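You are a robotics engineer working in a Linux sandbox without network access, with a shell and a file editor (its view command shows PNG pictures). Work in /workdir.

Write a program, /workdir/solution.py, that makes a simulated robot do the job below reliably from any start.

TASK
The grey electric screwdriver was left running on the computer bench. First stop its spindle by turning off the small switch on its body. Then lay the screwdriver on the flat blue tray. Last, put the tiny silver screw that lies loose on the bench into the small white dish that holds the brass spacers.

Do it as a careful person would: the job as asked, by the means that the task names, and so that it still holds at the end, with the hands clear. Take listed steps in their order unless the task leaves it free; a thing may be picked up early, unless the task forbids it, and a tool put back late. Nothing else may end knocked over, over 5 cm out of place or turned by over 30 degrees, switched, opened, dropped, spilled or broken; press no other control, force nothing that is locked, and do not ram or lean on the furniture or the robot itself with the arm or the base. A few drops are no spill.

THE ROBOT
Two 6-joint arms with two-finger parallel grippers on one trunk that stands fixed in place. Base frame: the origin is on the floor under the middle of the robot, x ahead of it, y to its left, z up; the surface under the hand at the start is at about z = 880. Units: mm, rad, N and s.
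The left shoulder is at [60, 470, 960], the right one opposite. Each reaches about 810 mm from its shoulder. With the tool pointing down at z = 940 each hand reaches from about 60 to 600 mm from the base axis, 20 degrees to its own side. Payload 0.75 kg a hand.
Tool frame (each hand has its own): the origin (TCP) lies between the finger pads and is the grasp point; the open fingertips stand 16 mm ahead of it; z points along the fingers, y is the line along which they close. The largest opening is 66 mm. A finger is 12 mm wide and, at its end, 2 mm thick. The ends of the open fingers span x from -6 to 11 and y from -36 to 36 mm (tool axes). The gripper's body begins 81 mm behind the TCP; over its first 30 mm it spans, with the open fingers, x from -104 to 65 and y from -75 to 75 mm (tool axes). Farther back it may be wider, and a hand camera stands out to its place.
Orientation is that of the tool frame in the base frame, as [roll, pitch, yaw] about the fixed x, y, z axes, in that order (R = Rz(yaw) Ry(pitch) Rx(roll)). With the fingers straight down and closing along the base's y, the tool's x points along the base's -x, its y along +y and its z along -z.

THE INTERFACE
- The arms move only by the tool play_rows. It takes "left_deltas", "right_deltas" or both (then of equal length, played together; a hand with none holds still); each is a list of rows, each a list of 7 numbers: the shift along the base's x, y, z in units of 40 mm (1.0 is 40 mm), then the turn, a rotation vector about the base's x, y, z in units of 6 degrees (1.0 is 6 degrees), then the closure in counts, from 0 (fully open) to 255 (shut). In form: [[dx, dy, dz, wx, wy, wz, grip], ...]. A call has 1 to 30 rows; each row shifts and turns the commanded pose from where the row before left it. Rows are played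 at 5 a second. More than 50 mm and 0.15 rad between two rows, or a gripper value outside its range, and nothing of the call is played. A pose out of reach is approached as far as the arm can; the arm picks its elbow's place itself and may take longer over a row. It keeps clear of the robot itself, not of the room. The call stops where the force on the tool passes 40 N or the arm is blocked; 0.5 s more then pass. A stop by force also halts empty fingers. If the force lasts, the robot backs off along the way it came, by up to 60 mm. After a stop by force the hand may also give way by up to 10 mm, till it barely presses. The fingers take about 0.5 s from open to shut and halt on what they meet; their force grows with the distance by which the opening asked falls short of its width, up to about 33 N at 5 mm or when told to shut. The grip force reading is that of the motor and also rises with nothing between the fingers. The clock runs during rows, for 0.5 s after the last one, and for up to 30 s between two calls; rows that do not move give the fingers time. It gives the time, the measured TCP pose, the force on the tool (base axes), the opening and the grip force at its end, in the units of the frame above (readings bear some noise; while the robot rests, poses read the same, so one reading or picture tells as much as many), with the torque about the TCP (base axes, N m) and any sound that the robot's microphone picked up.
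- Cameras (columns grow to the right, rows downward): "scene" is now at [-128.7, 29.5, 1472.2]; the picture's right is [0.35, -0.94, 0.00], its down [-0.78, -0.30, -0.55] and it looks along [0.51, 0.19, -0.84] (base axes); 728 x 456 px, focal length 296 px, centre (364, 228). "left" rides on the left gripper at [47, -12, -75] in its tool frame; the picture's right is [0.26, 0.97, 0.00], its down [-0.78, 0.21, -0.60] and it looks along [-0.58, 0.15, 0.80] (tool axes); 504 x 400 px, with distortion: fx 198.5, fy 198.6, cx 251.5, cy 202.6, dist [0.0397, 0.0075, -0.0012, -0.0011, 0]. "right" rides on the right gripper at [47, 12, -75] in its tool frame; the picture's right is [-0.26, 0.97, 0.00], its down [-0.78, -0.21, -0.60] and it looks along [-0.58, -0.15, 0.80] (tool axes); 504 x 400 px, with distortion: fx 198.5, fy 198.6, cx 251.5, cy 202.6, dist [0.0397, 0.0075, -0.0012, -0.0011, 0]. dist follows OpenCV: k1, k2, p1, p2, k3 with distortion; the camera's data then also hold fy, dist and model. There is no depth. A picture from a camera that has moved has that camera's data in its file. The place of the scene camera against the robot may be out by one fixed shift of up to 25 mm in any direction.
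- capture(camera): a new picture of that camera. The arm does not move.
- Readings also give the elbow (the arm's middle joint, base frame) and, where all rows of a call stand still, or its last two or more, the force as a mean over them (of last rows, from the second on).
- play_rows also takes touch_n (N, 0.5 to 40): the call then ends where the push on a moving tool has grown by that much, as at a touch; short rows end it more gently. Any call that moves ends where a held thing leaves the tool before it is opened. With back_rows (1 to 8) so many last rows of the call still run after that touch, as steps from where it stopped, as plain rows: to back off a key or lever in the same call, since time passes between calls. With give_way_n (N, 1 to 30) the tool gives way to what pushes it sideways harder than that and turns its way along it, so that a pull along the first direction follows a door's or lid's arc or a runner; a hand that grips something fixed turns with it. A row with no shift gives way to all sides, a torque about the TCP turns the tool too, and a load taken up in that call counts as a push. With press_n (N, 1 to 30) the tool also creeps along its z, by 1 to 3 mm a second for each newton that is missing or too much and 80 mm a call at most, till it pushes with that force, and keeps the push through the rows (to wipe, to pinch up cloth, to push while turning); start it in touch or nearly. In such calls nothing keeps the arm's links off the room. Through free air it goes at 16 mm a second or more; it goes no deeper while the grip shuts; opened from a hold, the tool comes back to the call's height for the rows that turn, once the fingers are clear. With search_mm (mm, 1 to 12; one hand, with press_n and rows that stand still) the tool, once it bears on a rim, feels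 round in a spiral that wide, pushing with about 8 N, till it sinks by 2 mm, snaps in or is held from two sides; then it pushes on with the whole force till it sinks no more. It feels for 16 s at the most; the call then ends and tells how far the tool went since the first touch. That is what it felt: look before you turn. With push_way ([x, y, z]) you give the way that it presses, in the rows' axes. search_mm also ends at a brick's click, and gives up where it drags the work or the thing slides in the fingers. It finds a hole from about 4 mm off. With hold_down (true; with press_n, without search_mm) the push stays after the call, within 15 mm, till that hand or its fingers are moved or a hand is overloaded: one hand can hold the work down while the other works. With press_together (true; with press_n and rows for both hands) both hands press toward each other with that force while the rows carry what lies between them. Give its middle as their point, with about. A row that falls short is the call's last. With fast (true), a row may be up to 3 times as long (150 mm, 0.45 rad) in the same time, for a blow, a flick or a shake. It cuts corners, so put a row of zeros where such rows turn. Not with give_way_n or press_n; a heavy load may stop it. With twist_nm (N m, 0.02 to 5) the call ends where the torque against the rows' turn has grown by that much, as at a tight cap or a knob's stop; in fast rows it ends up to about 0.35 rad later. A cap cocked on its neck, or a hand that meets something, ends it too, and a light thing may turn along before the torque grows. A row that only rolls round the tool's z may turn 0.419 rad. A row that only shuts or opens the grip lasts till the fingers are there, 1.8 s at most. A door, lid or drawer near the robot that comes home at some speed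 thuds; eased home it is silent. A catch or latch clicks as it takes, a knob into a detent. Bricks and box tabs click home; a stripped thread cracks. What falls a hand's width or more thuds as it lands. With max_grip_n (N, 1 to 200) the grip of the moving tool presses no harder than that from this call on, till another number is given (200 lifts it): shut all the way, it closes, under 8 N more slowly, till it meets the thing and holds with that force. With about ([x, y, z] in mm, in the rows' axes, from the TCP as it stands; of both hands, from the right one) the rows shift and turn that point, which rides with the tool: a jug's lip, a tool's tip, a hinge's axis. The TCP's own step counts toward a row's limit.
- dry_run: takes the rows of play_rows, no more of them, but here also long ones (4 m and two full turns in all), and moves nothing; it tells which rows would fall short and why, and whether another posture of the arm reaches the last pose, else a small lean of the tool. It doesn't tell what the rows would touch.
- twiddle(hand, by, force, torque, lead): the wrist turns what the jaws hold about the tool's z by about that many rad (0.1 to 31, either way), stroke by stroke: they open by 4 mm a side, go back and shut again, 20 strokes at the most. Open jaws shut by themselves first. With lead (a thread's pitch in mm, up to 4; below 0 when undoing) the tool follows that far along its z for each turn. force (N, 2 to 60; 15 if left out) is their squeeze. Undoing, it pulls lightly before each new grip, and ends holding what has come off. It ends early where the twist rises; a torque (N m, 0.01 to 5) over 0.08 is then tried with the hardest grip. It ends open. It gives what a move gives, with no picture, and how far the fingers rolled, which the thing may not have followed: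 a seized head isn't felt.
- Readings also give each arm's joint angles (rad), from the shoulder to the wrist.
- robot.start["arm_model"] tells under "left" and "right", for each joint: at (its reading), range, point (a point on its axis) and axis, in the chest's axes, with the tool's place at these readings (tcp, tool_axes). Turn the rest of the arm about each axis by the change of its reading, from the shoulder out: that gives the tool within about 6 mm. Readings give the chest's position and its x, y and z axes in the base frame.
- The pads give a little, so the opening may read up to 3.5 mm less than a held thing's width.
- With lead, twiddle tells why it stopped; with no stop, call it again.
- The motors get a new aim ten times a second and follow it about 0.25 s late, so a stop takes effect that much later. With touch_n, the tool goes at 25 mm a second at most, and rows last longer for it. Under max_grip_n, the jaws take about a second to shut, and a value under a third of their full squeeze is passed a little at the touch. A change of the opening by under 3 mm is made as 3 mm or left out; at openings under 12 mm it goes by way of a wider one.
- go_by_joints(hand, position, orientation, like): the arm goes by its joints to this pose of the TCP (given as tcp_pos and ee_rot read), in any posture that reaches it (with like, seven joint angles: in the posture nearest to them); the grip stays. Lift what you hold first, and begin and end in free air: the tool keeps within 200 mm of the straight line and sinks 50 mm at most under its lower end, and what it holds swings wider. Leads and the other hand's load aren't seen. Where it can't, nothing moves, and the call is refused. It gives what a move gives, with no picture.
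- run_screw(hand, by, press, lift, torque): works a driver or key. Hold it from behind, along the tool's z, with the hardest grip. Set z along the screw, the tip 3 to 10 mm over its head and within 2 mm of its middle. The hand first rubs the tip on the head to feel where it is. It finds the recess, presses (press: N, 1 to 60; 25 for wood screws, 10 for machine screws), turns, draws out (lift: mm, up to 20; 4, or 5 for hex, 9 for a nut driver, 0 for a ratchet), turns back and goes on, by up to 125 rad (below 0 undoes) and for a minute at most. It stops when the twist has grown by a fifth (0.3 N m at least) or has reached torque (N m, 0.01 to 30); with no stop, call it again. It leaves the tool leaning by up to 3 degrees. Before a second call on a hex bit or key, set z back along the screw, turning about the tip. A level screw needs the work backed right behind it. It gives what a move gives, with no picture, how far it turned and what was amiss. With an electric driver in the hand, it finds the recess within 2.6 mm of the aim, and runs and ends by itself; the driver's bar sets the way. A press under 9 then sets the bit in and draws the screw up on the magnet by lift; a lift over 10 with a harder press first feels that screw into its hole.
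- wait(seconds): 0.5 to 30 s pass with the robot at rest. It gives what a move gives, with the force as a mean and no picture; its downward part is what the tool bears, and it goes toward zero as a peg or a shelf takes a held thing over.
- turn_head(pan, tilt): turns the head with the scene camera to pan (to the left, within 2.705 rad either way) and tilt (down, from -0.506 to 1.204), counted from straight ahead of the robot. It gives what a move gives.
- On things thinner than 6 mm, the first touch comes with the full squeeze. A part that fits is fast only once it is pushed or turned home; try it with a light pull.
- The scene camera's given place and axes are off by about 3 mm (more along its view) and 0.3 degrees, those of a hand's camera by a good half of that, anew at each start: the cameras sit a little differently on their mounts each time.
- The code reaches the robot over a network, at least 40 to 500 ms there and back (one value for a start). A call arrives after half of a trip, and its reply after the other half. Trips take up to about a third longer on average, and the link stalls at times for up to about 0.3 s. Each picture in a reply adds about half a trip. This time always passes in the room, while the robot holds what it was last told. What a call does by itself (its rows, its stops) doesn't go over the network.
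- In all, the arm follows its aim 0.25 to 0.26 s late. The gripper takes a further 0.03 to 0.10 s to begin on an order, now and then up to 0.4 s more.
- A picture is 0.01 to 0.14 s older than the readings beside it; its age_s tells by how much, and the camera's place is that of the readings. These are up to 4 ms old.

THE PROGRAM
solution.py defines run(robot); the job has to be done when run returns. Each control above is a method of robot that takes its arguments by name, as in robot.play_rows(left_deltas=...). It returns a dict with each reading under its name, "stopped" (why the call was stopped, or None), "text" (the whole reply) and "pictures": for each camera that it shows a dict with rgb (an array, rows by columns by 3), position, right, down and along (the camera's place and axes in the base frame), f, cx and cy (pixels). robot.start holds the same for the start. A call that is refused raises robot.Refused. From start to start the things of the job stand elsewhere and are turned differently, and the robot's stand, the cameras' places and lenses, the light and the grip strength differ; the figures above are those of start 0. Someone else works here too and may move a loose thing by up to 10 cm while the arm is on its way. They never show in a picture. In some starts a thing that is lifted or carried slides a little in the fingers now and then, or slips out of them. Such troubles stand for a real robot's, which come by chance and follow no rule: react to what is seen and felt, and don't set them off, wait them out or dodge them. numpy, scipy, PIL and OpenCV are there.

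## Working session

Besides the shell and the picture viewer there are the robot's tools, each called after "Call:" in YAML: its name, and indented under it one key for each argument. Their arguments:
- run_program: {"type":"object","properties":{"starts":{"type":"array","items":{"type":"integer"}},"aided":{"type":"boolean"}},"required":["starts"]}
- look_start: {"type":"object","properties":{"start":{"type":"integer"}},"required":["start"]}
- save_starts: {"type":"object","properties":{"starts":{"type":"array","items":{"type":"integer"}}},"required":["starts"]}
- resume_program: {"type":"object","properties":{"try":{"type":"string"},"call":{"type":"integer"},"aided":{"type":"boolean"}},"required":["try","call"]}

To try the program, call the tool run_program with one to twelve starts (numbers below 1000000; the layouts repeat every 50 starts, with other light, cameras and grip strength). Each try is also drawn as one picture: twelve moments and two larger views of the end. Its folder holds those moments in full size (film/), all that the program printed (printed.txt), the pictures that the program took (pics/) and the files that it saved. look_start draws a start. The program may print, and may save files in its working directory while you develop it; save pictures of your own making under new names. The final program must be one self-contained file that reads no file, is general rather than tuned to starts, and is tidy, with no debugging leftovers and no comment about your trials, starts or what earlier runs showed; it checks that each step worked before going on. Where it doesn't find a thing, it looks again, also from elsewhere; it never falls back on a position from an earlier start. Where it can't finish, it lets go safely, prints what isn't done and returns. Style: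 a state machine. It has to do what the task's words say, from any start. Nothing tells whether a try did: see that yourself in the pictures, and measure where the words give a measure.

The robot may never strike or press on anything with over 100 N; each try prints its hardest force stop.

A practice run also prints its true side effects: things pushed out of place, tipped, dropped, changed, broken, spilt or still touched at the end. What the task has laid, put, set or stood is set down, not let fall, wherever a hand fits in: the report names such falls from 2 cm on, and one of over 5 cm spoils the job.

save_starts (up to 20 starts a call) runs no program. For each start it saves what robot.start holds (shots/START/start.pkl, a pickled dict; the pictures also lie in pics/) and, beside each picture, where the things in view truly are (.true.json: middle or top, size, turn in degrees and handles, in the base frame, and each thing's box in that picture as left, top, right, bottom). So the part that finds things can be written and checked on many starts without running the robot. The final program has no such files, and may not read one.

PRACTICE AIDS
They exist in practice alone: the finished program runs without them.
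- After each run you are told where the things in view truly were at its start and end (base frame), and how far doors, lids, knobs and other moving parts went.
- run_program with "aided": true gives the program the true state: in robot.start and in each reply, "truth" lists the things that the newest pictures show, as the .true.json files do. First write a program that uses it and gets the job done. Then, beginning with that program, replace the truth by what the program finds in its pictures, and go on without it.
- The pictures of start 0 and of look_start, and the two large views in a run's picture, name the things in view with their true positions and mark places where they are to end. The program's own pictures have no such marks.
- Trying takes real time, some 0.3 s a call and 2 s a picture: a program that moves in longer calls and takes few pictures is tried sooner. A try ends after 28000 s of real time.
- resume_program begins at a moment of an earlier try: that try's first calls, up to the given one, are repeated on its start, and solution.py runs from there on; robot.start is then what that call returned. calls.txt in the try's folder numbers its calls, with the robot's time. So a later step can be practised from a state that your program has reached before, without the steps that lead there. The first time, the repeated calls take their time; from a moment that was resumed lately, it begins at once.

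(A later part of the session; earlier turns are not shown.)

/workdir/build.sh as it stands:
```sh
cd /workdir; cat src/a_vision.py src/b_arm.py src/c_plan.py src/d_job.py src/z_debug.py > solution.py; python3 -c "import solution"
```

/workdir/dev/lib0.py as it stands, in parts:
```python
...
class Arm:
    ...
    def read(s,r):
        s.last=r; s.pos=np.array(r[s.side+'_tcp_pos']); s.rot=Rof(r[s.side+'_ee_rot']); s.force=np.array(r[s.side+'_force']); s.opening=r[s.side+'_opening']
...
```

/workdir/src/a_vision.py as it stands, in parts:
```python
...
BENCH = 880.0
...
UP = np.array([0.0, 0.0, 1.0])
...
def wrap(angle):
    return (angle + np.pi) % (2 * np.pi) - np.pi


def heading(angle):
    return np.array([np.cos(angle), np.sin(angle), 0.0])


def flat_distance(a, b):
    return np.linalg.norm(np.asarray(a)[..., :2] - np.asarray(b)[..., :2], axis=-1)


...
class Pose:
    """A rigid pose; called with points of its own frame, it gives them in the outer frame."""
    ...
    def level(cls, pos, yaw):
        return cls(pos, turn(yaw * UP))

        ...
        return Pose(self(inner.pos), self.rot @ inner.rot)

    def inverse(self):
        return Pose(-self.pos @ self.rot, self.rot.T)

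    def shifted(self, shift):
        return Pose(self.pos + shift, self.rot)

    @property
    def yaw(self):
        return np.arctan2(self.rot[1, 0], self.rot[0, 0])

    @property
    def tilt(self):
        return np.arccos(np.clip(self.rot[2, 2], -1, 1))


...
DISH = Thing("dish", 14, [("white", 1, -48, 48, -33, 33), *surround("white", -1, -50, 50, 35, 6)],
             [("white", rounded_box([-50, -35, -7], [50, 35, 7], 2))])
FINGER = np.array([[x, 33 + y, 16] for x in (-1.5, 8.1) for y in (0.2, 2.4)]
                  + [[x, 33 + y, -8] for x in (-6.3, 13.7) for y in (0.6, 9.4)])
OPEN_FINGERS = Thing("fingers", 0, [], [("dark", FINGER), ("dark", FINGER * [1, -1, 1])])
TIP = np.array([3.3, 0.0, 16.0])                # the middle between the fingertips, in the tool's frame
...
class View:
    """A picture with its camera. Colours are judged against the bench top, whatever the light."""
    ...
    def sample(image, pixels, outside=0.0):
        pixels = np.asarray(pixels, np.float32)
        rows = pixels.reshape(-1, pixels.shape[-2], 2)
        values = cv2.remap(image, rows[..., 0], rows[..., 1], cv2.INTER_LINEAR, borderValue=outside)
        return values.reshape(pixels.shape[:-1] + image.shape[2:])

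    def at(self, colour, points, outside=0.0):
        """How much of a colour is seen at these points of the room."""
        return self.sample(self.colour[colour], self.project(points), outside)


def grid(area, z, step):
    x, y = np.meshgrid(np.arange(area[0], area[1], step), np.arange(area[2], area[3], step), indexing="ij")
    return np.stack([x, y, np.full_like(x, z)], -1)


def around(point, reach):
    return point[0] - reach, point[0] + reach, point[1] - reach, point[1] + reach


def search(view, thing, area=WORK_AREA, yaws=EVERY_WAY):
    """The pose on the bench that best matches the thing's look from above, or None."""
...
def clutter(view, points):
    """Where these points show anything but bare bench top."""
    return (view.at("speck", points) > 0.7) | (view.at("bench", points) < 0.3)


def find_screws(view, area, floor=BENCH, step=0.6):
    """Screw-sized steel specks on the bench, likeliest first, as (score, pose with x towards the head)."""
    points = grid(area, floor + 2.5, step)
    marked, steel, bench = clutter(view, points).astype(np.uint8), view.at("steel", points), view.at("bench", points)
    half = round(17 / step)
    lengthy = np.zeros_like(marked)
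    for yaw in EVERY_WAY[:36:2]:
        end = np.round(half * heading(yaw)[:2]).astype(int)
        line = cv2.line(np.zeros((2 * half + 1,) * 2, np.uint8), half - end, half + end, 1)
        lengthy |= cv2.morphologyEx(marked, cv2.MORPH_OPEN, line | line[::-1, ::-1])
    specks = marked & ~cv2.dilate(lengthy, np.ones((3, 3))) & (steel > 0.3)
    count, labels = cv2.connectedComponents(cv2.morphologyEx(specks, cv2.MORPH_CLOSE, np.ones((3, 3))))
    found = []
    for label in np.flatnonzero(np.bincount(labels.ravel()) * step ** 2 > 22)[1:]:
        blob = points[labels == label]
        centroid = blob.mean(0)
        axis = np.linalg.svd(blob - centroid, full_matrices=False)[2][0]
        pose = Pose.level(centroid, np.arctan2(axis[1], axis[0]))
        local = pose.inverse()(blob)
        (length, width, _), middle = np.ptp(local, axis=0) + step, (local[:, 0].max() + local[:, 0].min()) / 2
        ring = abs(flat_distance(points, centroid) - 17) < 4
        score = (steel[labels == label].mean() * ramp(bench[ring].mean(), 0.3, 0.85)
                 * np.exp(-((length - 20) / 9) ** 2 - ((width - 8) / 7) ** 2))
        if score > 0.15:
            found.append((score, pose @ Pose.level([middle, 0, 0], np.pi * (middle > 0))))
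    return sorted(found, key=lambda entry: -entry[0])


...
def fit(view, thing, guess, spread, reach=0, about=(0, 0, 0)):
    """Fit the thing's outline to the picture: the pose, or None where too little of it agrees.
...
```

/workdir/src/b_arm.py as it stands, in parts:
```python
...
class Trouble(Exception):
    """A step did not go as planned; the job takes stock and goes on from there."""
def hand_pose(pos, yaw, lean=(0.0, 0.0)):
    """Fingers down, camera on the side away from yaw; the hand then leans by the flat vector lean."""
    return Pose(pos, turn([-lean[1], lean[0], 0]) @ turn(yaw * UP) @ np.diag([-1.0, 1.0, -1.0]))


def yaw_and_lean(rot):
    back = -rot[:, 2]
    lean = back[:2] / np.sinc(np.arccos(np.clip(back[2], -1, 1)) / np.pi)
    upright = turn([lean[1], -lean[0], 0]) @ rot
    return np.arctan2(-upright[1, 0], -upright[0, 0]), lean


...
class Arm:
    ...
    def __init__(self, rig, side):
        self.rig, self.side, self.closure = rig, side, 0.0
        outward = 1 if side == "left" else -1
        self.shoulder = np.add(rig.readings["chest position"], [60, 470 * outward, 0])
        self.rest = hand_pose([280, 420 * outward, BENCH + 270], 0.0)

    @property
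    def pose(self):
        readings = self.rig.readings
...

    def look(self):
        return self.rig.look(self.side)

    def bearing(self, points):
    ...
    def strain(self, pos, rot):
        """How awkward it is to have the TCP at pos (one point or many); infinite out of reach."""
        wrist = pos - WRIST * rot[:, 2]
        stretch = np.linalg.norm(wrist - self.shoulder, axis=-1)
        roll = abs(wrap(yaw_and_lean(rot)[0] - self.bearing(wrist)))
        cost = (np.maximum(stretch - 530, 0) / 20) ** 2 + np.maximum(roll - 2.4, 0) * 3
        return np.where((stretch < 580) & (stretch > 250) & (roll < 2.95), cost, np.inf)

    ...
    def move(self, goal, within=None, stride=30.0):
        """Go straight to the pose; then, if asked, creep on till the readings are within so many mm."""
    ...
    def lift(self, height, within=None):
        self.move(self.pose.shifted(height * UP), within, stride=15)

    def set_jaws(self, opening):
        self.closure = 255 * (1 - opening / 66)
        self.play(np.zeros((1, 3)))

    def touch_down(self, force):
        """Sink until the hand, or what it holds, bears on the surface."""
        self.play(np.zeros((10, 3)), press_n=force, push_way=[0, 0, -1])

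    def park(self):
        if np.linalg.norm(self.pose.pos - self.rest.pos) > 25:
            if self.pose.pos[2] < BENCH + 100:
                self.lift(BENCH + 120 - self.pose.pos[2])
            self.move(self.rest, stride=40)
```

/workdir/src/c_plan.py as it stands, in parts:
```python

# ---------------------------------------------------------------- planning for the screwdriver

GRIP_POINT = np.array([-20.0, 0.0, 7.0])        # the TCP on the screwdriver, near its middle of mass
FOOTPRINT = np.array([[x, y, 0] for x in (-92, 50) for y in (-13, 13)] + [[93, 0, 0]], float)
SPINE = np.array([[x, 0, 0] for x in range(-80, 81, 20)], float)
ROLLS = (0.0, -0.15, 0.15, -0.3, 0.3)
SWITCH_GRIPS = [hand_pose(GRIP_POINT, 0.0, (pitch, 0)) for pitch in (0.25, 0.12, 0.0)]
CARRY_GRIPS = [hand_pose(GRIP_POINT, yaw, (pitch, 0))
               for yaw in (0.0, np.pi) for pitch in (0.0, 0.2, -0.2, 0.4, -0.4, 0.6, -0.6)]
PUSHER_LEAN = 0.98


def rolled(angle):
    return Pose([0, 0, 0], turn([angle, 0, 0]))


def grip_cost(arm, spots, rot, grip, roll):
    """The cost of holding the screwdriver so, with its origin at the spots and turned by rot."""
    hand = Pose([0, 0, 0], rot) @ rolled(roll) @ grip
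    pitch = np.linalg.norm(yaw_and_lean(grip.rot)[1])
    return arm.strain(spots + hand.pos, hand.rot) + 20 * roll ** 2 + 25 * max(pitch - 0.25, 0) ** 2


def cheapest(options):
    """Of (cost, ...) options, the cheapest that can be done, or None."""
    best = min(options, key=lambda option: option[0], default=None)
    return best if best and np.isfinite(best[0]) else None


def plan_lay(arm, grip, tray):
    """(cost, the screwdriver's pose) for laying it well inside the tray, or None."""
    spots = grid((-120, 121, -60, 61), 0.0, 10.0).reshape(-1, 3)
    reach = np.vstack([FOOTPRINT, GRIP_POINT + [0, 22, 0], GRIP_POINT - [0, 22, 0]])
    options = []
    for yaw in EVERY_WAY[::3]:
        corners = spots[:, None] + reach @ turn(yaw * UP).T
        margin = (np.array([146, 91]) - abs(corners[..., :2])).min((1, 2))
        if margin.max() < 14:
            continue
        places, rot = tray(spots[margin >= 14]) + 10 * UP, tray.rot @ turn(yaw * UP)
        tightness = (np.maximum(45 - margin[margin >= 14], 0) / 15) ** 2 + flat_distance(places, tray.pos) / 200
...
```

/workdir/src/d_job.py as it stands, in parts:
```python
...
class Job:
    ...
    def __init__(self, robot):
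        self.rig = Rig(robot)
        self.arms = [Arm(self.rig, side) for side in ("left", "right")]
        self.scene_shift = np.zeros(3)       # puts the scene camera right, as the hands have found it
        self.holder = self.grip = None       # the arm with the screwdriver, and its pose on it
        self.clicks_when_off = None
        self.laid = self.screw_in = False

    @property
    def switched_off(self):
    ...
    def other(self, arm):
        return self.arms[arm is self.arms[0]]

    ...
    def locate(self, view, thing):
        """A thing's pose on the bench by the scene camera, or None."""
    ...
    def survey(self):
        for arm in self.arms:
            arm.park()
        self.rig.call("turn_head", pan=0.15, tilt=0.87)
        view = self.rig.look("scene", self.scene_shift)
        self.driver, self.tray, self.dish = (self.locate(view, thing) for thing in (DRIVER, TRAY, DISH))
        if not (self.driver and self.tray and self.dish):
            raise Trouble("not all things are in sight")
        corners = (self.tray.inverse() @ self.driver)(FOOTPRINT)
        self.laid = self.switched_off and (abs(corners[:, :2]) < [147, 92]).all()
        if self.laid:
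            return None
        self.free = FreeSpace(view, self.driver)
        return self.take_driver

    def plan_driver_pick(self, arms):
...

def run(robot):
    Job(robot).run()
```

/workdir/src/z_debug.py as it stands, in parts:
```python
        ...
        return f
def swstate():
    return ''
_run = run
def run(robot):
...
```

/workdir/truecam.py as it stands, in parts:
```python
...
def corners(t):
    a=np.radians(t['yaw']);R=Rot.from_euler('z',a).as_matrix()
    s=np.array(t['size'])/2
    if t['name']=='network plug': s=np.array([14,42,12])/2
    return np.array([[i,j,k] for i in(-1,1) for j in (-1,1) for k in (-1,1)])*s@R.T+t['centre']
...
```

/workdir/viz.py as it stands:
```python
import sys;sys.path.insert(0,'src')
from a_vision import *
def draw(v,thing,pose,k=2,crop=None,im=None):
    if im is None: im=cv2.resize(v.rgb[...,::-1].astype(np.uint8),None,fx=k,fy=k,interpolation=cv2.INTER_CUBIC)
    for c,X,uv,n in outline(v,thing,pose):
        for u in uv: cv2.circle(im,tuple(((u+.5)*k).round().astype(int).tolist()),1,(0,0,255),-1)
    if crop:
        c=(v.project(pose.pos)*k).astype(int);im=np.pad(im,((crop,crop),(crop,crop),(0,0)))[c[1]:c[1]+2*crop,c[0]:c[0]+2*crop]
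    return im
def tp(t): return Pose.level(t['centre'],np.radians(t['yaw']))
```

```bash
cd /workdir && cat dbg_screw.py t_screw.py t_tips.py showlog.py mont.py reach.py; ls runs; ls shots/0 shots/0/pics; cat shots/0/pics/*scene.true.json | head -c 3500
```

```text
from viz import *
def panel(v,c,r=45,step=0.6,floor=880,k=2):
    points=grid(around(c,r),floor+2.5,step)
    marked=clutter(v,points).astype(np.uint8);half=round(17/step);lengthy=np.zeros_like(marked)
    for yaw in EVERY_WAY[:36:2]:
        end=np.round(half*heading(yaw)[:2]).astype(int)
        line=cv2.line(np.zeros((2*half+1,)*2,np.uint8),half-end,half+end,1)
        lengthy|=cv2.morphologyEx(marked,cv2.MORPH_OPEN,line|line[::-1,::-1])
    im=np.hstack([v.sample(v.rgb,v.project(points))[...,::-1],np.stack([lengthy*255,v.at('steel',points)*255,marked*255],-1)]).astype(np.uint8)
    return cv2.resize(im,None,fx=k*step/.6,fy=k*step/.6)
from viz import *
import pickle,time
from reach import things
from showlog import load
from mont import mont
np.set_printoptions(precision=1,suppress=True,linewidth=200)
for s in range(40):
    st=pickle.load(open(f'shots/{s}/start.pkl','rb'));v=View(st['pictures']['scene']);th=things(s)
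    if 'hex screw' not in th: continue
    p=search(v,DISH);sh=p.pos-th['parts dish']['centre'];c=th['hex screw']['centre']+sh
    o='%2d'%s;t0=time.time()
    for sc,q in find_screws(v,(160,560,-250,540),step=1.2)[:3]:
        d=flat_distance(q.pos,c);o+=' %.2f%s'%(sc,'*' if d<12 else str(q.pos[:2].round().astype(int)))
    print('%-60s'%o,end=' | ' if s%2==0 else '\n')
print(time.time()-t0)
for d in ('005_start1','005_start3','005_start4','005_start12'):
    for i,e in enumerate(load(d)):
        if e['tag'] not in('screw','survey'): continue
        t=[t for t in e['truth'] if t['name']=='hex screw'];v=View(e['pic'])
        if not t: continue
        c=np.array(t[0]['centre']);t0=time.time();F=find_screws(v,around(c,130))
        print(d,i,e['tag'],[('%.2f'%sc,q.pos-c,round((np.degrees(q.yaw)-t[0]['yaw']+180)%360-180)) for sc,q in F],'%.1f'%(time.time()-t0))
import sys;sys.path.insert(0,'/workdir')
from solution import *
from mont import mont
from viz import draw
import pickle
from scipy.optimize import minimize
np.set_printoptions(precision=2)
def wedge(p,sg,half=33):
    xa,xb,yi,t,xa2,xb2,yi2,t2=p
    return np.array([[x,sg*(half+y),16] for x in(xa,xb) for y in(yi,yi+t)]+[[x,sg*(half+y),-8] for x in(xa2,xb2) for y in(yi2,yi2+t2)])
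def thing(p): return Thing('tips',0,[],[('dark',wedge(p,1)),('dark',wedge(p,-1))],0)
D=[]
for side in ('left','right'):
  for s in range(40):
    st=pickle.load(open(f'/workdir/shots/{s}/start.pkl','rb'));v=View(st['pictures'][side])
    D.append([v,Pose(st[side+'_tcp_pos'],Rotation.from_euler('xyz',st[side+'_ee_rot']).as_matrix()),None,side,s])
p=np.array([-2,7,0,2,-6,12,0,10.])
def cost(p,use):
    c=[]
    for v,hp,q,*_ in use:
        for col,X,uv,n in outline(v,thing(p),q):
            e,cl,iv=find_edges(v,col,uv,n,4);m=X[:,2]>-6
            c+=list(np.where(cl,np.minimum(((e-uv)**2).sum(1),4),4)[m])
    return np.mean(c)
for it in range(3):
    for d in D: d[2]=fit(d[0],thing(p),d[1],(3,3,3,1e-3,1e-3,1e-3),12);d[5:]=[fit.info]
    ok=[d for d in D if d[2]];E=np.array([d[1].inverse()(d[2].pos) for d in ok]);print(len(ok),E.mean(0),E.std(0))
    m=E.mean(0)
    for d in ok: d[2]=d[2]@Pose(-m)
    p[[0,1,4,5]]+=m[0]
    use=[d for d in ok if d[3]=='left'][:14]
    r=minimize(cost,p,args=(use,),method='Powell',options=dict(maxfev=350,xtol=.05));p=r.x;print(p,r.fun)
for d in D: d[2]=fit(d[0],thing(p),d[1],(3,3,3,1e-3,1e-3,1e-3),12);d[5:]=[fit.info]
for side in('left','right'):
    ok=[d for d in D if d[2] and d[3]==side];E=np.array([d[1].inverse()(d[2].pos) for d in ok]);print(side,len(ok),E.mean(0),E.std(0),abs(E).max(0),[d[5][0] for d in ok])
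mont([draw(d[0],thing(p),d[2] or d[1],2)[240:520,260:760] for d in D[:6]+D[40:49]],3,'v/a.png')
import pickle,sys,cv2
from mont import mont
def load(d): return pickle.load(open(f'runs/{d}/log.pkl','rb'))
if __name__=='__main__':
    tags=sys.argv[1].split(',');cols=int(sys.argv[2]);sc=float(sys.argv[3])
    ims=[];lab=[]
    for d in sys.argv[4:]:
        for i,e in enumerate(load(d)):
            if 'pic' in e and (e['tag'] in tags or tags==['all']): ims.append(e['pic']['rgb'][:,:,::-1]);lab.append(f"{d} {i} {e['tag']}")
    mont(ims,cols,'v/a.png',sc,lab)
import sys,cv2,numpy as np
def mont(ims,cols,out,scale=1,labels=None):
    h=max(i.shape[0] for i in ims);w=max(i.shape[1] for i in ims)
    rows=(len(ims)+cols-1)//cols
    M=np.zeros((rows*h,cols*w,3),np.uint8)
    for k,i in enumerate(ims):
        i=i.copy()
        if labels: cv2.putText(i,str(labels[k]),(3,14),cv2.FONT_HERSHEY_SIMPLEX,0.45,(0,0,255),1)
        M[k//cols*h:k//cols*h+i.shape[0],k%cols*w:k%cols*w+i.shape[1]]=i
    if scale!=1: M=cv2.resize(M,None,fx=scale,fy=scale,interpolation=cv2.INTER_CUBIC if scale>1 else cv2.INTER_AREA)
    cv2.imwrite(out,M)
if __name__=='__main__':
    out,cols,scale=sys.argv[1],int(sys.argv[2]),float(sys.argv[3])
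    mont([cv2.imread(f) for f in sys.argv[4:]],cols,out,scale,[f[-28:] for f in sys.argv[4:]])
import json,numpy as np
def things(s):
    th={}
    for c in ('scene','left','right'):
        for t in json.load(open(f'shots/{s}/pics/000_{c}.true.json'))['things']: th.setdefault(t['name'],t)
    return th
SL=np.array([60,470]);SR=np.array([60,-470])
if __name__=='__main__':
  for s in range(40):
    th=things(s);d=th['electric screwdriver'];t=th['repair tray']
    a=np.radians(d['yaw']);g=np.array(d['centre'][:2])-20*np.array([np.cos(a),np.sin(a)])
    b=np.radians(t['yaw']);Rt=np.array([[np.cos(b),-np.sin(b)],[np.sin(b),np.cos(b)]])
    best=(1e9,)
    for r in np.radians(np.arange(0,360,5)):
        u=np.array([np.cos(r),np.sin(r)]);v=np.array([-u[1],u[0]])
        P=np.array([-72*u+13*v,-72*u-13*v,112*u,68*u+13*v,68*u-13*v,22*v,-22*v])
        lo=-np.array([150,95])+20-P.min(0);hi=np.array([150,95])-20-P.max(0)
        if (lo>hi).any(): continue
        q=np.clip(Rt.T@(SL-t['centre'][:2]),lo,hi);w=Rt@q+t['centre'][:2]
        best=min(best,(round(np.linalg.norm(w-SL)),round(np.degrees(r+b)),w.round().tolist()))
    sc=th.get('hex screw');di=th['parts dish']
    print(s,'driver L %.0f R %.0f'%(np.linalg.norm(g-SL),np.linalg.norm(g-SR)),'tray L %.0f R %.0f'%(np.linalg.norm(t['centre'][:2]-SL),np.linalg.norm(t['centre'][:2]-SR)),'nearest L',best,'screw L %.0f dish L %.0f'%(np.linalg.norm(sc['centre'][:2]-SL) if sc else 0,np.linalg.norm(di['centre'][:2]-SL)))
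003_start5
004_start0
005_start1
005_start12
005_start3
005_start4
006_start25
007_start1
008_start1
009_start2
010_start0
010_start2
010_start6
shots/0:
pics
start.pkl

shots/0/pics:
000_left.json
000_left.png
000_left.true.json
000_right.json
000_right.png
000_right.true.json
000_scene.json
000_scene.png
000_scene.true.json
{"time_s": 0.0, "things": [{"name": "electric screwdriver", "centre": [394.0, 202.0, 893.0], "size": [185.0, 26.0, 26.0], "yaw": -91.0, "tilt": 0, "foot_top_z": [880.0, 906.0], "box": [336, 162, 400, 185]}, {"name": "repair tray", "centre": [390.0, -27.0, 887.0], "size": [300.0, 190.0, 14.0], "yaw": 8.0, "tilt": 0, "foot_top_z": [880.0, 894.0], "box": [406, 154, 490, 260]}, {"name": "hex screw", "centre": [237.0, 354.0, 884.0], "size": [8.0, 19.0, 7.0], "yaw": 92.0, "tilt": 0, "foot_top_z": [880.0, 887.0]}, {"name": "parts dish", "centre": [320.0, 200.0, 887.0], "size": [100.0, 70.0, 14.0], "yaw": 80.0, "tilt": 0, "foot_top_z": [880.0, 894.0], "box": [336, 180, 382, 215]}, {"name": "brass board spacer", "centre": [331.0, 229.0, 887.0], "size": [9.0, 9.0, 6.0], "yaw": 156.0, "tilt": 0, "foot_top_z": [884.0, 890.0]}, {"name": "patch cable", "centre": [330.0, 480.0, 883.0], "corners": [[282.0, 563.0, 883.0], [278.0, 402.0, 883.0], [455.0, 420.0, 886.0], [455.0, 540.0, 886.0]], "top_z": 886.0, "box": [231, 134, 307, 195]}, {"name": "brass board spacer", "centre": [307.0, 213.0, 887.0], "size": [9.0, 9.0, 6.0], "yaw": 133.0, "tilt": 0, "foot_top_z": [884.0, 890.0]}, {"name": "laptop service hatch", "centre": [390.0, -342.0, 912.0], "handles": [[349.0, -340.0, 910.0]], "moves": "turns", "axis": [0.0, 1.0, 0.0], "pivot": [437.0, -340.0, 914.0], "now": -0.0, "shut_open": [0.0, 110.0], "box": [564, 210, 624, 254]}, {"name": "laptop base", "centre": [398.0, -380.0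, 895.0], "size": [300.0, 210.0, 30.0], "yaw": -90.0, "tilt": 0, "foot_top_z": [880.0, 910.0], "box": [532, 188, 688, 302]}, {"name": "brass board spacer", "centre": [332.0, 191.0, 887.0], "size": [9.0, 9.0, 6.0], "yaw": 110.0, "tilt": 0, "foot_top_z": [884.0, 890.0]}, {"name": "brass board spacer", "centre": [309.0, 173.0, 887.0], "size": [9.0, 9.0, 6.0], "yaw": 87.0, "tilt": 0, "foot_top_z": [884.0, 890.0]}, {"name": "network plug", "centre": [477.0, 420.0, 886.0], "size": [14.0, 12.0, 42.0], "yaw": -90.0, "tilt": 90, "foot_top_z": [880.0, 892.0], "box": [305, 134, 315, 145]}, {"name": "cable lug", "centre": [550.0, 370.0, 887.0], "size": [22.0, 42.0, 15.0], "yaw": 90.0, "tilt": 0, "foot_top_z": [880.0, 895.0], "box": [330, 124, 341, 134]}, {"name": "network plug", "centre": [477.0, 540.0, 886.0], "size": [14.0, 12.0, 42.0], "yaw": -90.0, "tilt": 90, "foot_top_z": [880.0, 892.0], "box": [269, 125, 280, 136]}, {"name": "crimping press lever", "centre": [621.0, 230.0, 1087.0], "handles": [[592.0, 230.0, 1133.0]], "moves": "turns", "axis": [0.0, -1.0, 0.0], "pivot": [708.0, 230.0, 995.0], "now": -0.0, "shut_open": [0.0, 50.0], "box": [379, 30, 398, 97]}, {"name": "audio lead", "centre": [318.0, -764.0, 883.0], "corners": [[259.0, -764.0, 883.0], [312.0, -822.0, 883.0], [371.0, -776.0, 883.0], [327.0, -710.0, 883.0]], "top_z": 883.0}]}
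```

View /workdir/start0/pics/000_scene.png

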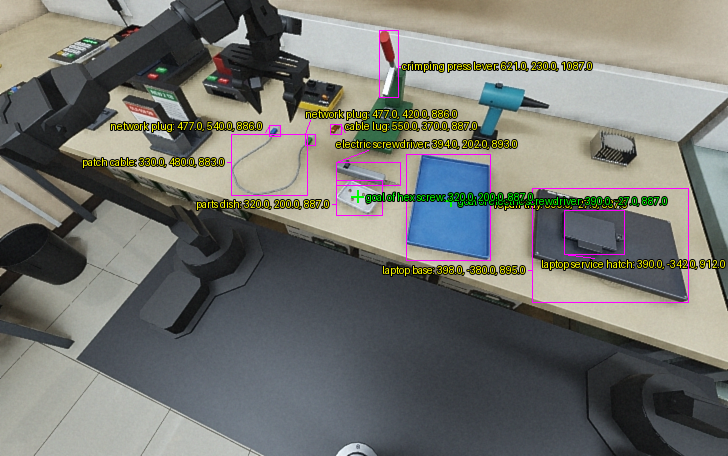

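```bash
cd /workdir && python3 showlog.py screw,dish 4 0.75 005_start1 005_start3 && python3 t_screw.py | tail -30
```

```text
12 0.19* 0.17[168 450]                                       | 13 0.22*                                                    
14 0.72[162  62] 0.65[465 413] 0.45[161 270]                 | 15 0.30[175 237] 0.25[175  53]                              
16 0.19[185  91]                                             | 17 0.34[ 204 -198] 0.19[176 349]                            
18 0.20[ 208 -160]                                           | 19 0.42* 0.20[270 239] 0.18[274 256]                        
21 0.25[503 437]                                            
22 0.25[463 147]                                             | 23 0.68[445 291] 0.16[ 187 -188]                            
24 0.51[556  98] 0.47* 0.20[178 428]                         | 25 0.64*                                                    
26 0.89[472 258] 0.67* 0.20[169  16]                         | 27 0.85*                                                    
28 0.41[184 321]                                             | 29 0.50*                                                    
30 0.54* 0.19[162 459]                                       | 31 0.74*                                                    
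32                                                           | 33 0.64[368 271] 0.40[168 279]                              
34                                                           | 35 0.15*                                                    
36 0.83*                                                     | 37 0.80*                                                    
38 0.76* 0.51[177 291] 0.21[ 181 -101]                       | 39 0.87* 0.52[235 232]                                      
0.04865217208862305
005_start1 2 survey [] 0.0
005_start1 6 screw [] 0.0
005_start1 7 screw [('0.86', array([-3.7, -2.5, -1.5]), 89)] 0.0
005_start1 8 screw [('0.44', array([ 92.8, 125.2,  -1.5]), 103)] 0.0
005_start3 6 screw [('0.92', array([-0.8,  0. , -1.5]), 92)] 0.0
005_start3 7 screw [('0.89', array([-0.5,  2. , -1.5]), 90)] 0.0
005_start3 8 screw [('0.92', array([ 1.3,  2.8, -1.5]), 91)] 0.0
005_start4 2 survey [('0.28', array([  66.2, -119.9,   -1.5]), 80)] 0.0
005_start4 6 screw [('0.89', array([-5.1, -7.3, -1.5]), 91)] 0.0
005_start4 7 screw [] 0.0
005_start4 8 screw [('0.64', array([-2.1, -1. , -1.5]), -92), ('0.30', array([27.1,  6.6, -1.5]), -101), ('0.28', array([ 8.1, 28.5, -1.5]), -63)] 0.1
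005_start12 2 survey [('0.66', array([ 1.2, -2.1, -1.5]), 89)] 0.0
005_start12 6 screw [('0.89', array([-0.1, -1.4, -1.5]), 90)] 0.0
005_start12 7 screw [('0.79', array([ 1.1,  0.2, -0.5]), 80)] 0.0
005_start12 8 screw [('0.92', array([ 0.5, -0.5, -0.5]), 85), ('0.15', array([112.5,   4.2,  -0.5]), 110)] 0.1
```

View /workdir/v/a.png

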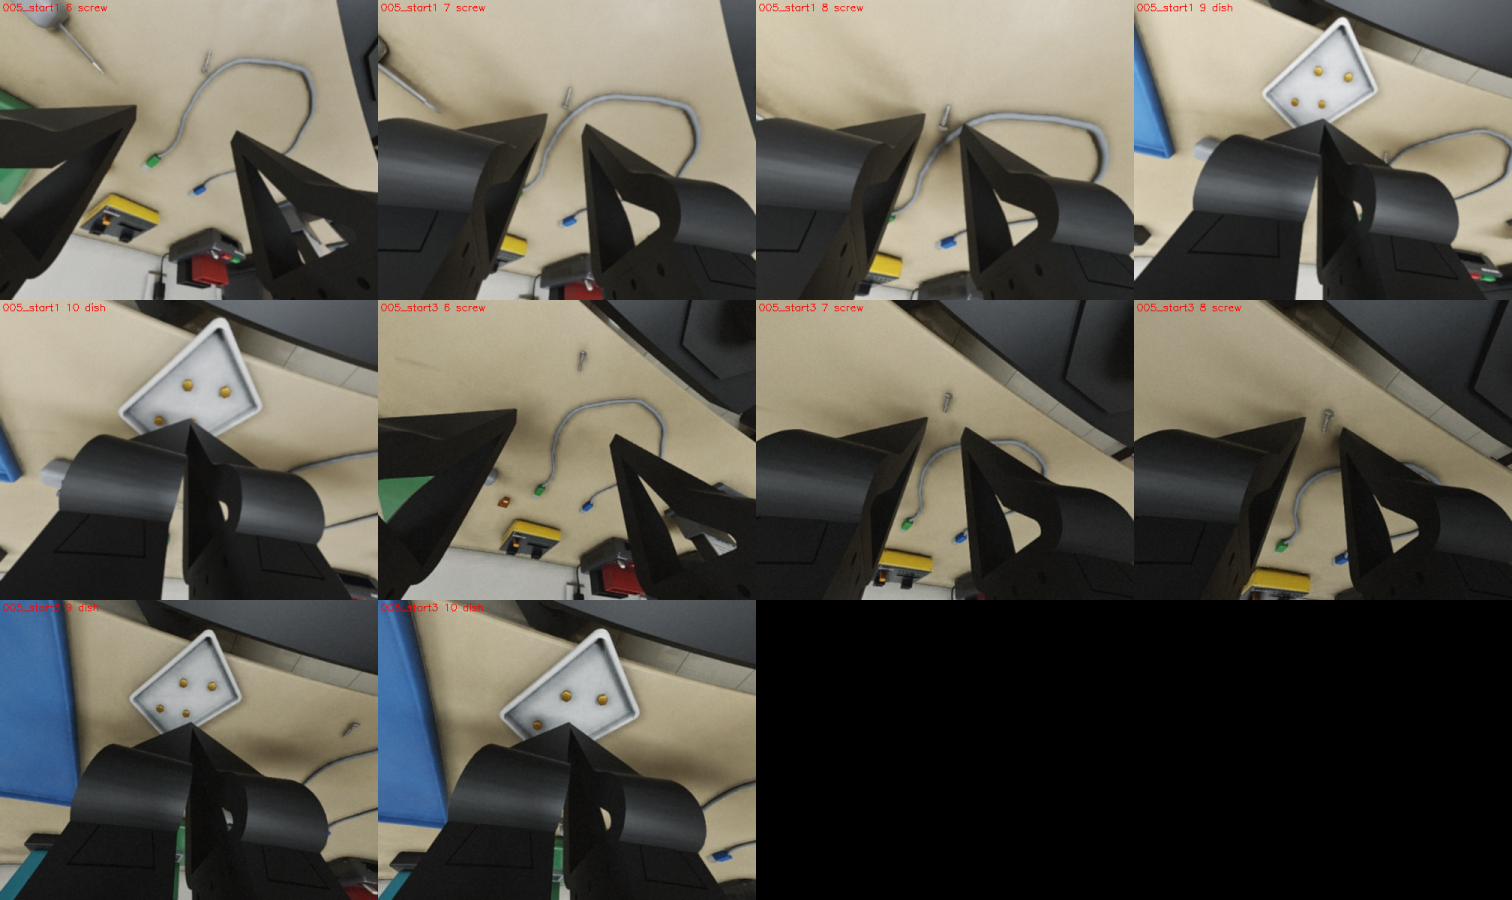

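```bash
cd /workdir && cp -r src dev/src_ctx3 && python3 - <<'EOF'
import re
p='src/b_arm.py';s=open(p).read()
s=s.replace('''        self.rest = hand_pose([280, 420 * outward, BENCH + 270], 0.0)
''','''        self.rest = hand_pose([280, 420 * outward, BENCH + 270], 0.0)
        fingers = fit(View(rig.readings["pictures"][side]), OPEN_FINGERS, self.pose, (3, 3, 3, 1e-3, 1e-3, 1e-3), 12)
        self.mount_error = fingers.inverse()(self.pose.pos) if fingers else np.zeros(3)
''')
s=s.replace('''        return self.rig.look(self.side)
''','''        return self.rig.look(self.side, self.pose.rot @ self.mount_error)
''')
s=s.replace('''    def look(self):
        return self.rig.look(self.side,''','''    @property
    def tips(self):
        return self.pose(TIP)

    def look(self):
        return self.rig.look(self.side,''')
s=s.replace('''def yaw_and_lean(rot):''','''def tips_at(pos, yaw, lean=(0.0, 0.0)):
    return hand_pose(pos, yaw, lean) @ Pose(-TIP)


def yaw_and_lean(rot):''')
open(p,'w').write(s)

p='src/c_plan.py';s=open(p).read()
s+='''

# ---------------------------------------------------------------- planning for the screw

HEAD_GRIP = 4.0                                 # from the screw's middle towards its head
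PINCHES = [tips_at([0, 0, -SCREW_AXIS], yaw, (pitch, 0)) for pitch in (0.0, 0.15, -0.15, 0.3, -0.3, 0.45, -0.45)
           for yaw in (0.0, np.pi)]
LOOKOUTS = [np.array([x, y, BENCH + 130.0]) for x in (260, 350, 440) for y in (430, 230, 30, -170, -370)]


def plan_reach(arm, point, twists=(0.0,)):
    """(cost, the hand's pose) for having the fingertips at the point, as upright as the reach allows, or None."""
    bearing = arm.bearing(point)
    poses = [(lean, tips_at(point, bearing + twist, -lean * heading(bearing)))
             for lean in np.arange(0, 0.7, 0.05) for twist in twists]
    return cheapest([(arm.strain(pose.pos, pose.rot) + 12 * lean ** 2, pose) for lean, pose in poses])


def plan_pinch(arm, screw):
    """(cost, the hand's pose on the screw) with the fingers on either side of it, or None."""
    options = []
    for pinch in PINCHES:
        for roll in (0.0, -0.1, 0.1, -0.2, 0.2):
            hand = screw @ rolled(roll) @ pinch
            yaw, lean = yaw_and_lean(hand.rot)
            twist = abs(wrap(yaw - yaw_and_lean(arm.pose.rot)[0]))
            cost = arm.strain(hand.pos, hand.rot) + 20 * lean @ lean + 60 * roll ** 2 + 0.5 * twist
            options.append((cost, rolled(roll) @ pinch))
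    return cheapest(options)


def plan_gap(view, screw):
    """(cost, the fingers' shift on the screw, their opening) that keeps them off its neighbours."""
    options = []
    for opening in (24, 20, 16):
        swept = grid((-8, 8.1, -opening / 2 - 6, opening / 2 + 6.1), 0.0, 1.0)
        for along in (HEAD_GRIP, HEAD_GRIP - 2, HEAD_GRIP - 4, HEAD_GRIP - 6):
            for aside in (0, -2, 2):
                points = swept + [along, aside, 0]
                crowd = (clutter(view, screw(points)) & (abs(points[..., 1]) > 6)).mean()
                cost = 100 * crowd + (HEAD_GRIP - along) / 2 + (24 - opening + 2 * abs(aside)) / 4
                options.append((cost, np.array([along, aside, 0]), opening))
    return cheapest(options)


def plan_drop(arm, view, dish):
    """(cost, the hand's pose on the dish) for setting the screw down clear of the spacers and the wall."""
    step = 1.0
    floor = grid((-50, 50.1, -35, 35.1), 0.0, step)
    free = (view.at("brass", dish(floor)) < 0.5) & (view.at("robot", dish(floor), 1.0) < 0.5)
    free &= (abs(floor[..., :2]) < [48, 33]).all(-1)
    room = cv2.distanceTransform(free.astype(np.uint8), cv2.DIST_L2, 5) * step
    spots = grid((-36, 37, -22, 23), DISH_FLOOR, 2.0).reshape(-1, 3)
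    footprint = np.array([[x, y, 0] for x in (-5, 0, 5) for y in (-10, 0, 10)] + [[-13, 0, 0], [13, 0, 0]])
    options = []
    for twist in np.arange(-0.75, 0.8, 0.25):
        plan = plan_reach(arm, dish.pos, (twist,))
        if plan:
            rot = dish.rot.T @ plan[1].rot
            cells = ((spots[:, None] + footprint @ rot.T)[..., :2] - floor[0, 0, :2]) / step
            least = View.sample(room, cells[..., ::-1]).min(1) - flat_distance(spots, [0, 0]) / 20
            options.append((abs(twist) - least.max(), Pose(spots[least.argmax()], rot) @ Pose(-TIP)))
    return cheapest(options)
'''
open(p,'w').write(s)

p='src/a_vision.py';s=open(p).read()
s=s.replace('''FINGER = np.array(''','''DISH_FLOOR = -3.0                               # in the dish's own frame
SCREW_AXIS = 2.5                                # above what it lies on
FINGER = np.array(''')
s=s.replace('grid(area, floor + 2.5, step)','grid(area, floor + SCREW_AXIS, step)')
s=s.replace('view.at("speck", points) > 0.7','view.at("speck", points) > 0.5')
open(p,'w').write(s)

p='src/d_job.py';s=open(p).read()
s=s.replace('''

def run(robot):''','''
    def seek_screw(self):
        """Fly a hand's camera over the bench, from where the screw is likeliest, until it shows."""
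        for spot in sorted(LOOKOUTS, key=lambda spot: flat_distance(spot, self.likeliest)):
            _, pose, arm = cheapest([(*plan, arm) for arm in self.arms for plan in [plan_reach(arm, spot)] if plan])
            self.other(arm).park()
            arm.set_jaws(66)
            arm.move(pose, stride=40)
            found = find_screws(arm.look(), around(spot, 220), step=0.8)
            print("lookout", spot, [(round(float(sc), 2), p.pos) for sc, p in found[:2]], truth("hex screw"))  # DBG
            if found and found[0][0] > 0.5:
                self.screw = found[0][1]
                return self.take_screw
            if cheat(self): return self.take_screw  # DBG
        raise Trouble("the screw is not in sight")

    def see_screw(self, view, near, reach, floor=BENCH):
        found = find_screws(view, around(near.pos, reach), floor)
        print("   see", [(round(float(sc), 2), p.pos - near.pos, round(np.degrees(wrap(p.yaw - near.yaw)))) for sc, p in found[:2]])  # DBG
        return found[0][1] if found else None

    def take_screw(self):
        screw = self.screw
        plan = cheapest([(pinch[0] + reach[0], arm) for arm in self.arms
                         for pinch in [plan_pinch(arm, screw)] for reach in [plan_reach(arm, self.dish.pos)]
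                         if pinch and reach])
        if not plan:
            raise Trouble("the screw is out of reach")
        arm = plan[1]
        self.other(arm).park()
        shift = np.array([HEAD_GRIP, 0, 0])
        for height, reach, within in ((85, 130, None), (42, 45, 4), (22, 35, 2)):
            pinch = plan_pinch(arm, screw)[1]
            arm.move((screw @ pinch.shifted(shift)).shifted(height * UP), within, stride=25)
            view = arm.look()
            screw = self.see_screw(view, screw, reach) or screw
            if height == 42:
                cost, shift, opening = plan_gap(view, screw)
                print("gap", cost, shift, opening)  # DBG
                arm.set_jaws(opening)
        pinch = plan_pinch(arm, screw)[1].shifted(shift)
        arm.move((screw @ pinch).shifted(20 * UP), within=1.5, stride=10)
        for _ in range(3):
            arm.touch_down(4)
            floor = arm.tips[2]
            ray = screw.pos - view.camera.pos
            screw = screw.shifted(ray * (floor + SCREW_AXIS - screw.pos[2]) / ray[2])
            off = screw.rot.T @ (arm.pose.pos - (screw @ pinch).pos)
            print("touch", round(floor, 1), off, self.rig.readings[arm.side + "_force"])  # DBG
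            self.see_screw(arm.look(), screw, 30, floor)  # DBG
            if abs(off[0]) < 2.5 and abs(off[1]) < 3.5:
                break
            arm.move((screw @ pinch).shifted(12 * UP), within=1.5, stride=10)
            view = arm.look()
            screw = self.see_screw(view, screw, 30, floor) or screw
            arm.move((screw @ pinch).shifted(10 * UP), within=1.5, stride=10)
        arm.set_jaws(0)
        print("pinch", arm.opening, arm.tips)  # DBG
        arm.look()  # DBG
        arm.lift(35, within=4)
        print("lifted", arm.opening, truth("hex screw"))  # DBG
        self.see_screw(arm.look(), screw, 40, floor)
        self.pincher = arm
        self.floor = floor
        return self.place_screw

    def place_screw(self):
        arm = self.pincher
        dish = self.locate(self.rig.look("scene", self.scene_shift), DISH) or self.dish
        pose = plan_reach(arm, dish.pos + 40 * heading(arm.bearing(dish.pos)))[1]
        arm.move(pose.shifted((self.floor + 42 - dish.pos[2]) * UP), within=5, stride=18)
        view = arm.look()
        rough = search(view, DISH, around(dish.pos, 160))
        seen = fit(view, DISH, rough or dish, (15, 15, 10, 0.08, 0.08, 0.1), 20)
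        print("dish", rough and rough.pos - dish.pos, seen and (seen.pos - dish.pos, np.degrees(seen.tilt)), fit.info, arm.opening)  # DBG
        if not seen:
            raise Trouble("the dish is not under the hand")
        dish = seen
        cost, drop = plan_drop(arm, view, dish)
        print("drop", cost, drop(TIP))  # DBG
        for height in (30, 16):
            arm.move((dish @ drop).shifted(height * UP), within=2, stride=12)
            seen = fit(arm.look(), DISH, dish, (5, 5, 5, 0.03, 0.03, 0.04), 12)
            print("dish", seen and (seen.pos - dish.pos, np.degrees(seen.tilt)), fit.info, arm.opening)  # DBG
            dish = seen or dish
        arm.move((dish @ drop).shifted(12 * UP), within=1.5, stride=10)
        arm.touch_down(3)
        print("touch", dish.inverse()(arm.tips) - drop(TIP), arm.opening)  # DBG
        arm.look()  # DBG
        arm.set_jaws(13)
        self.pincher = None
        arm.look()  # DBG
        arm.lift(45)
        arm.set_jaws(66)
        arm.look()
        arm.park()
        return None


def run(robot):''')
s=s.replace('''        self.laid = self.switched_off and (abs(corners[:, :2]) < [147, 92]).all()
        if self.laid:
            return None
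''','''        self.laid = self.switched_off and (abs(corners[:, :2]) < [147, 92]).all()
        if self.likeliest is None:
            self.likeliest = self.driver.pos
        if self.laid or MODE == "screw":
            return self.seek_screw
''')
s=s.replace('''        self.laid = self.screw_in = False
''','''        self.laid = self.screw_in = False
        self.likeliest = None
''')
open(p,'w').write(s)

p='src/z_debug.py';s=open(p).read()
s=s.replace('''def swstate():
    return \'\'
''','''MODE = "screw"
def truth(name):
    t = _P[0].truth.get(name)
    return t and (t['centre'], t['yaw'])
_CH = [0]
def cheat(job):
    _CH[0] += 1
    t = truth('hex screw')
    if _CH[0] >= 3 and t:
        job.screw = Pose.level([*t[0][:2], BENCH + 2.5], np.radians(t[1] + 90)); print('CHEAT'); return True
''')
open(p,'w').write(s)
EOF
sh build.sh && python3 -c "import solution"
```

```text
(no output)
```

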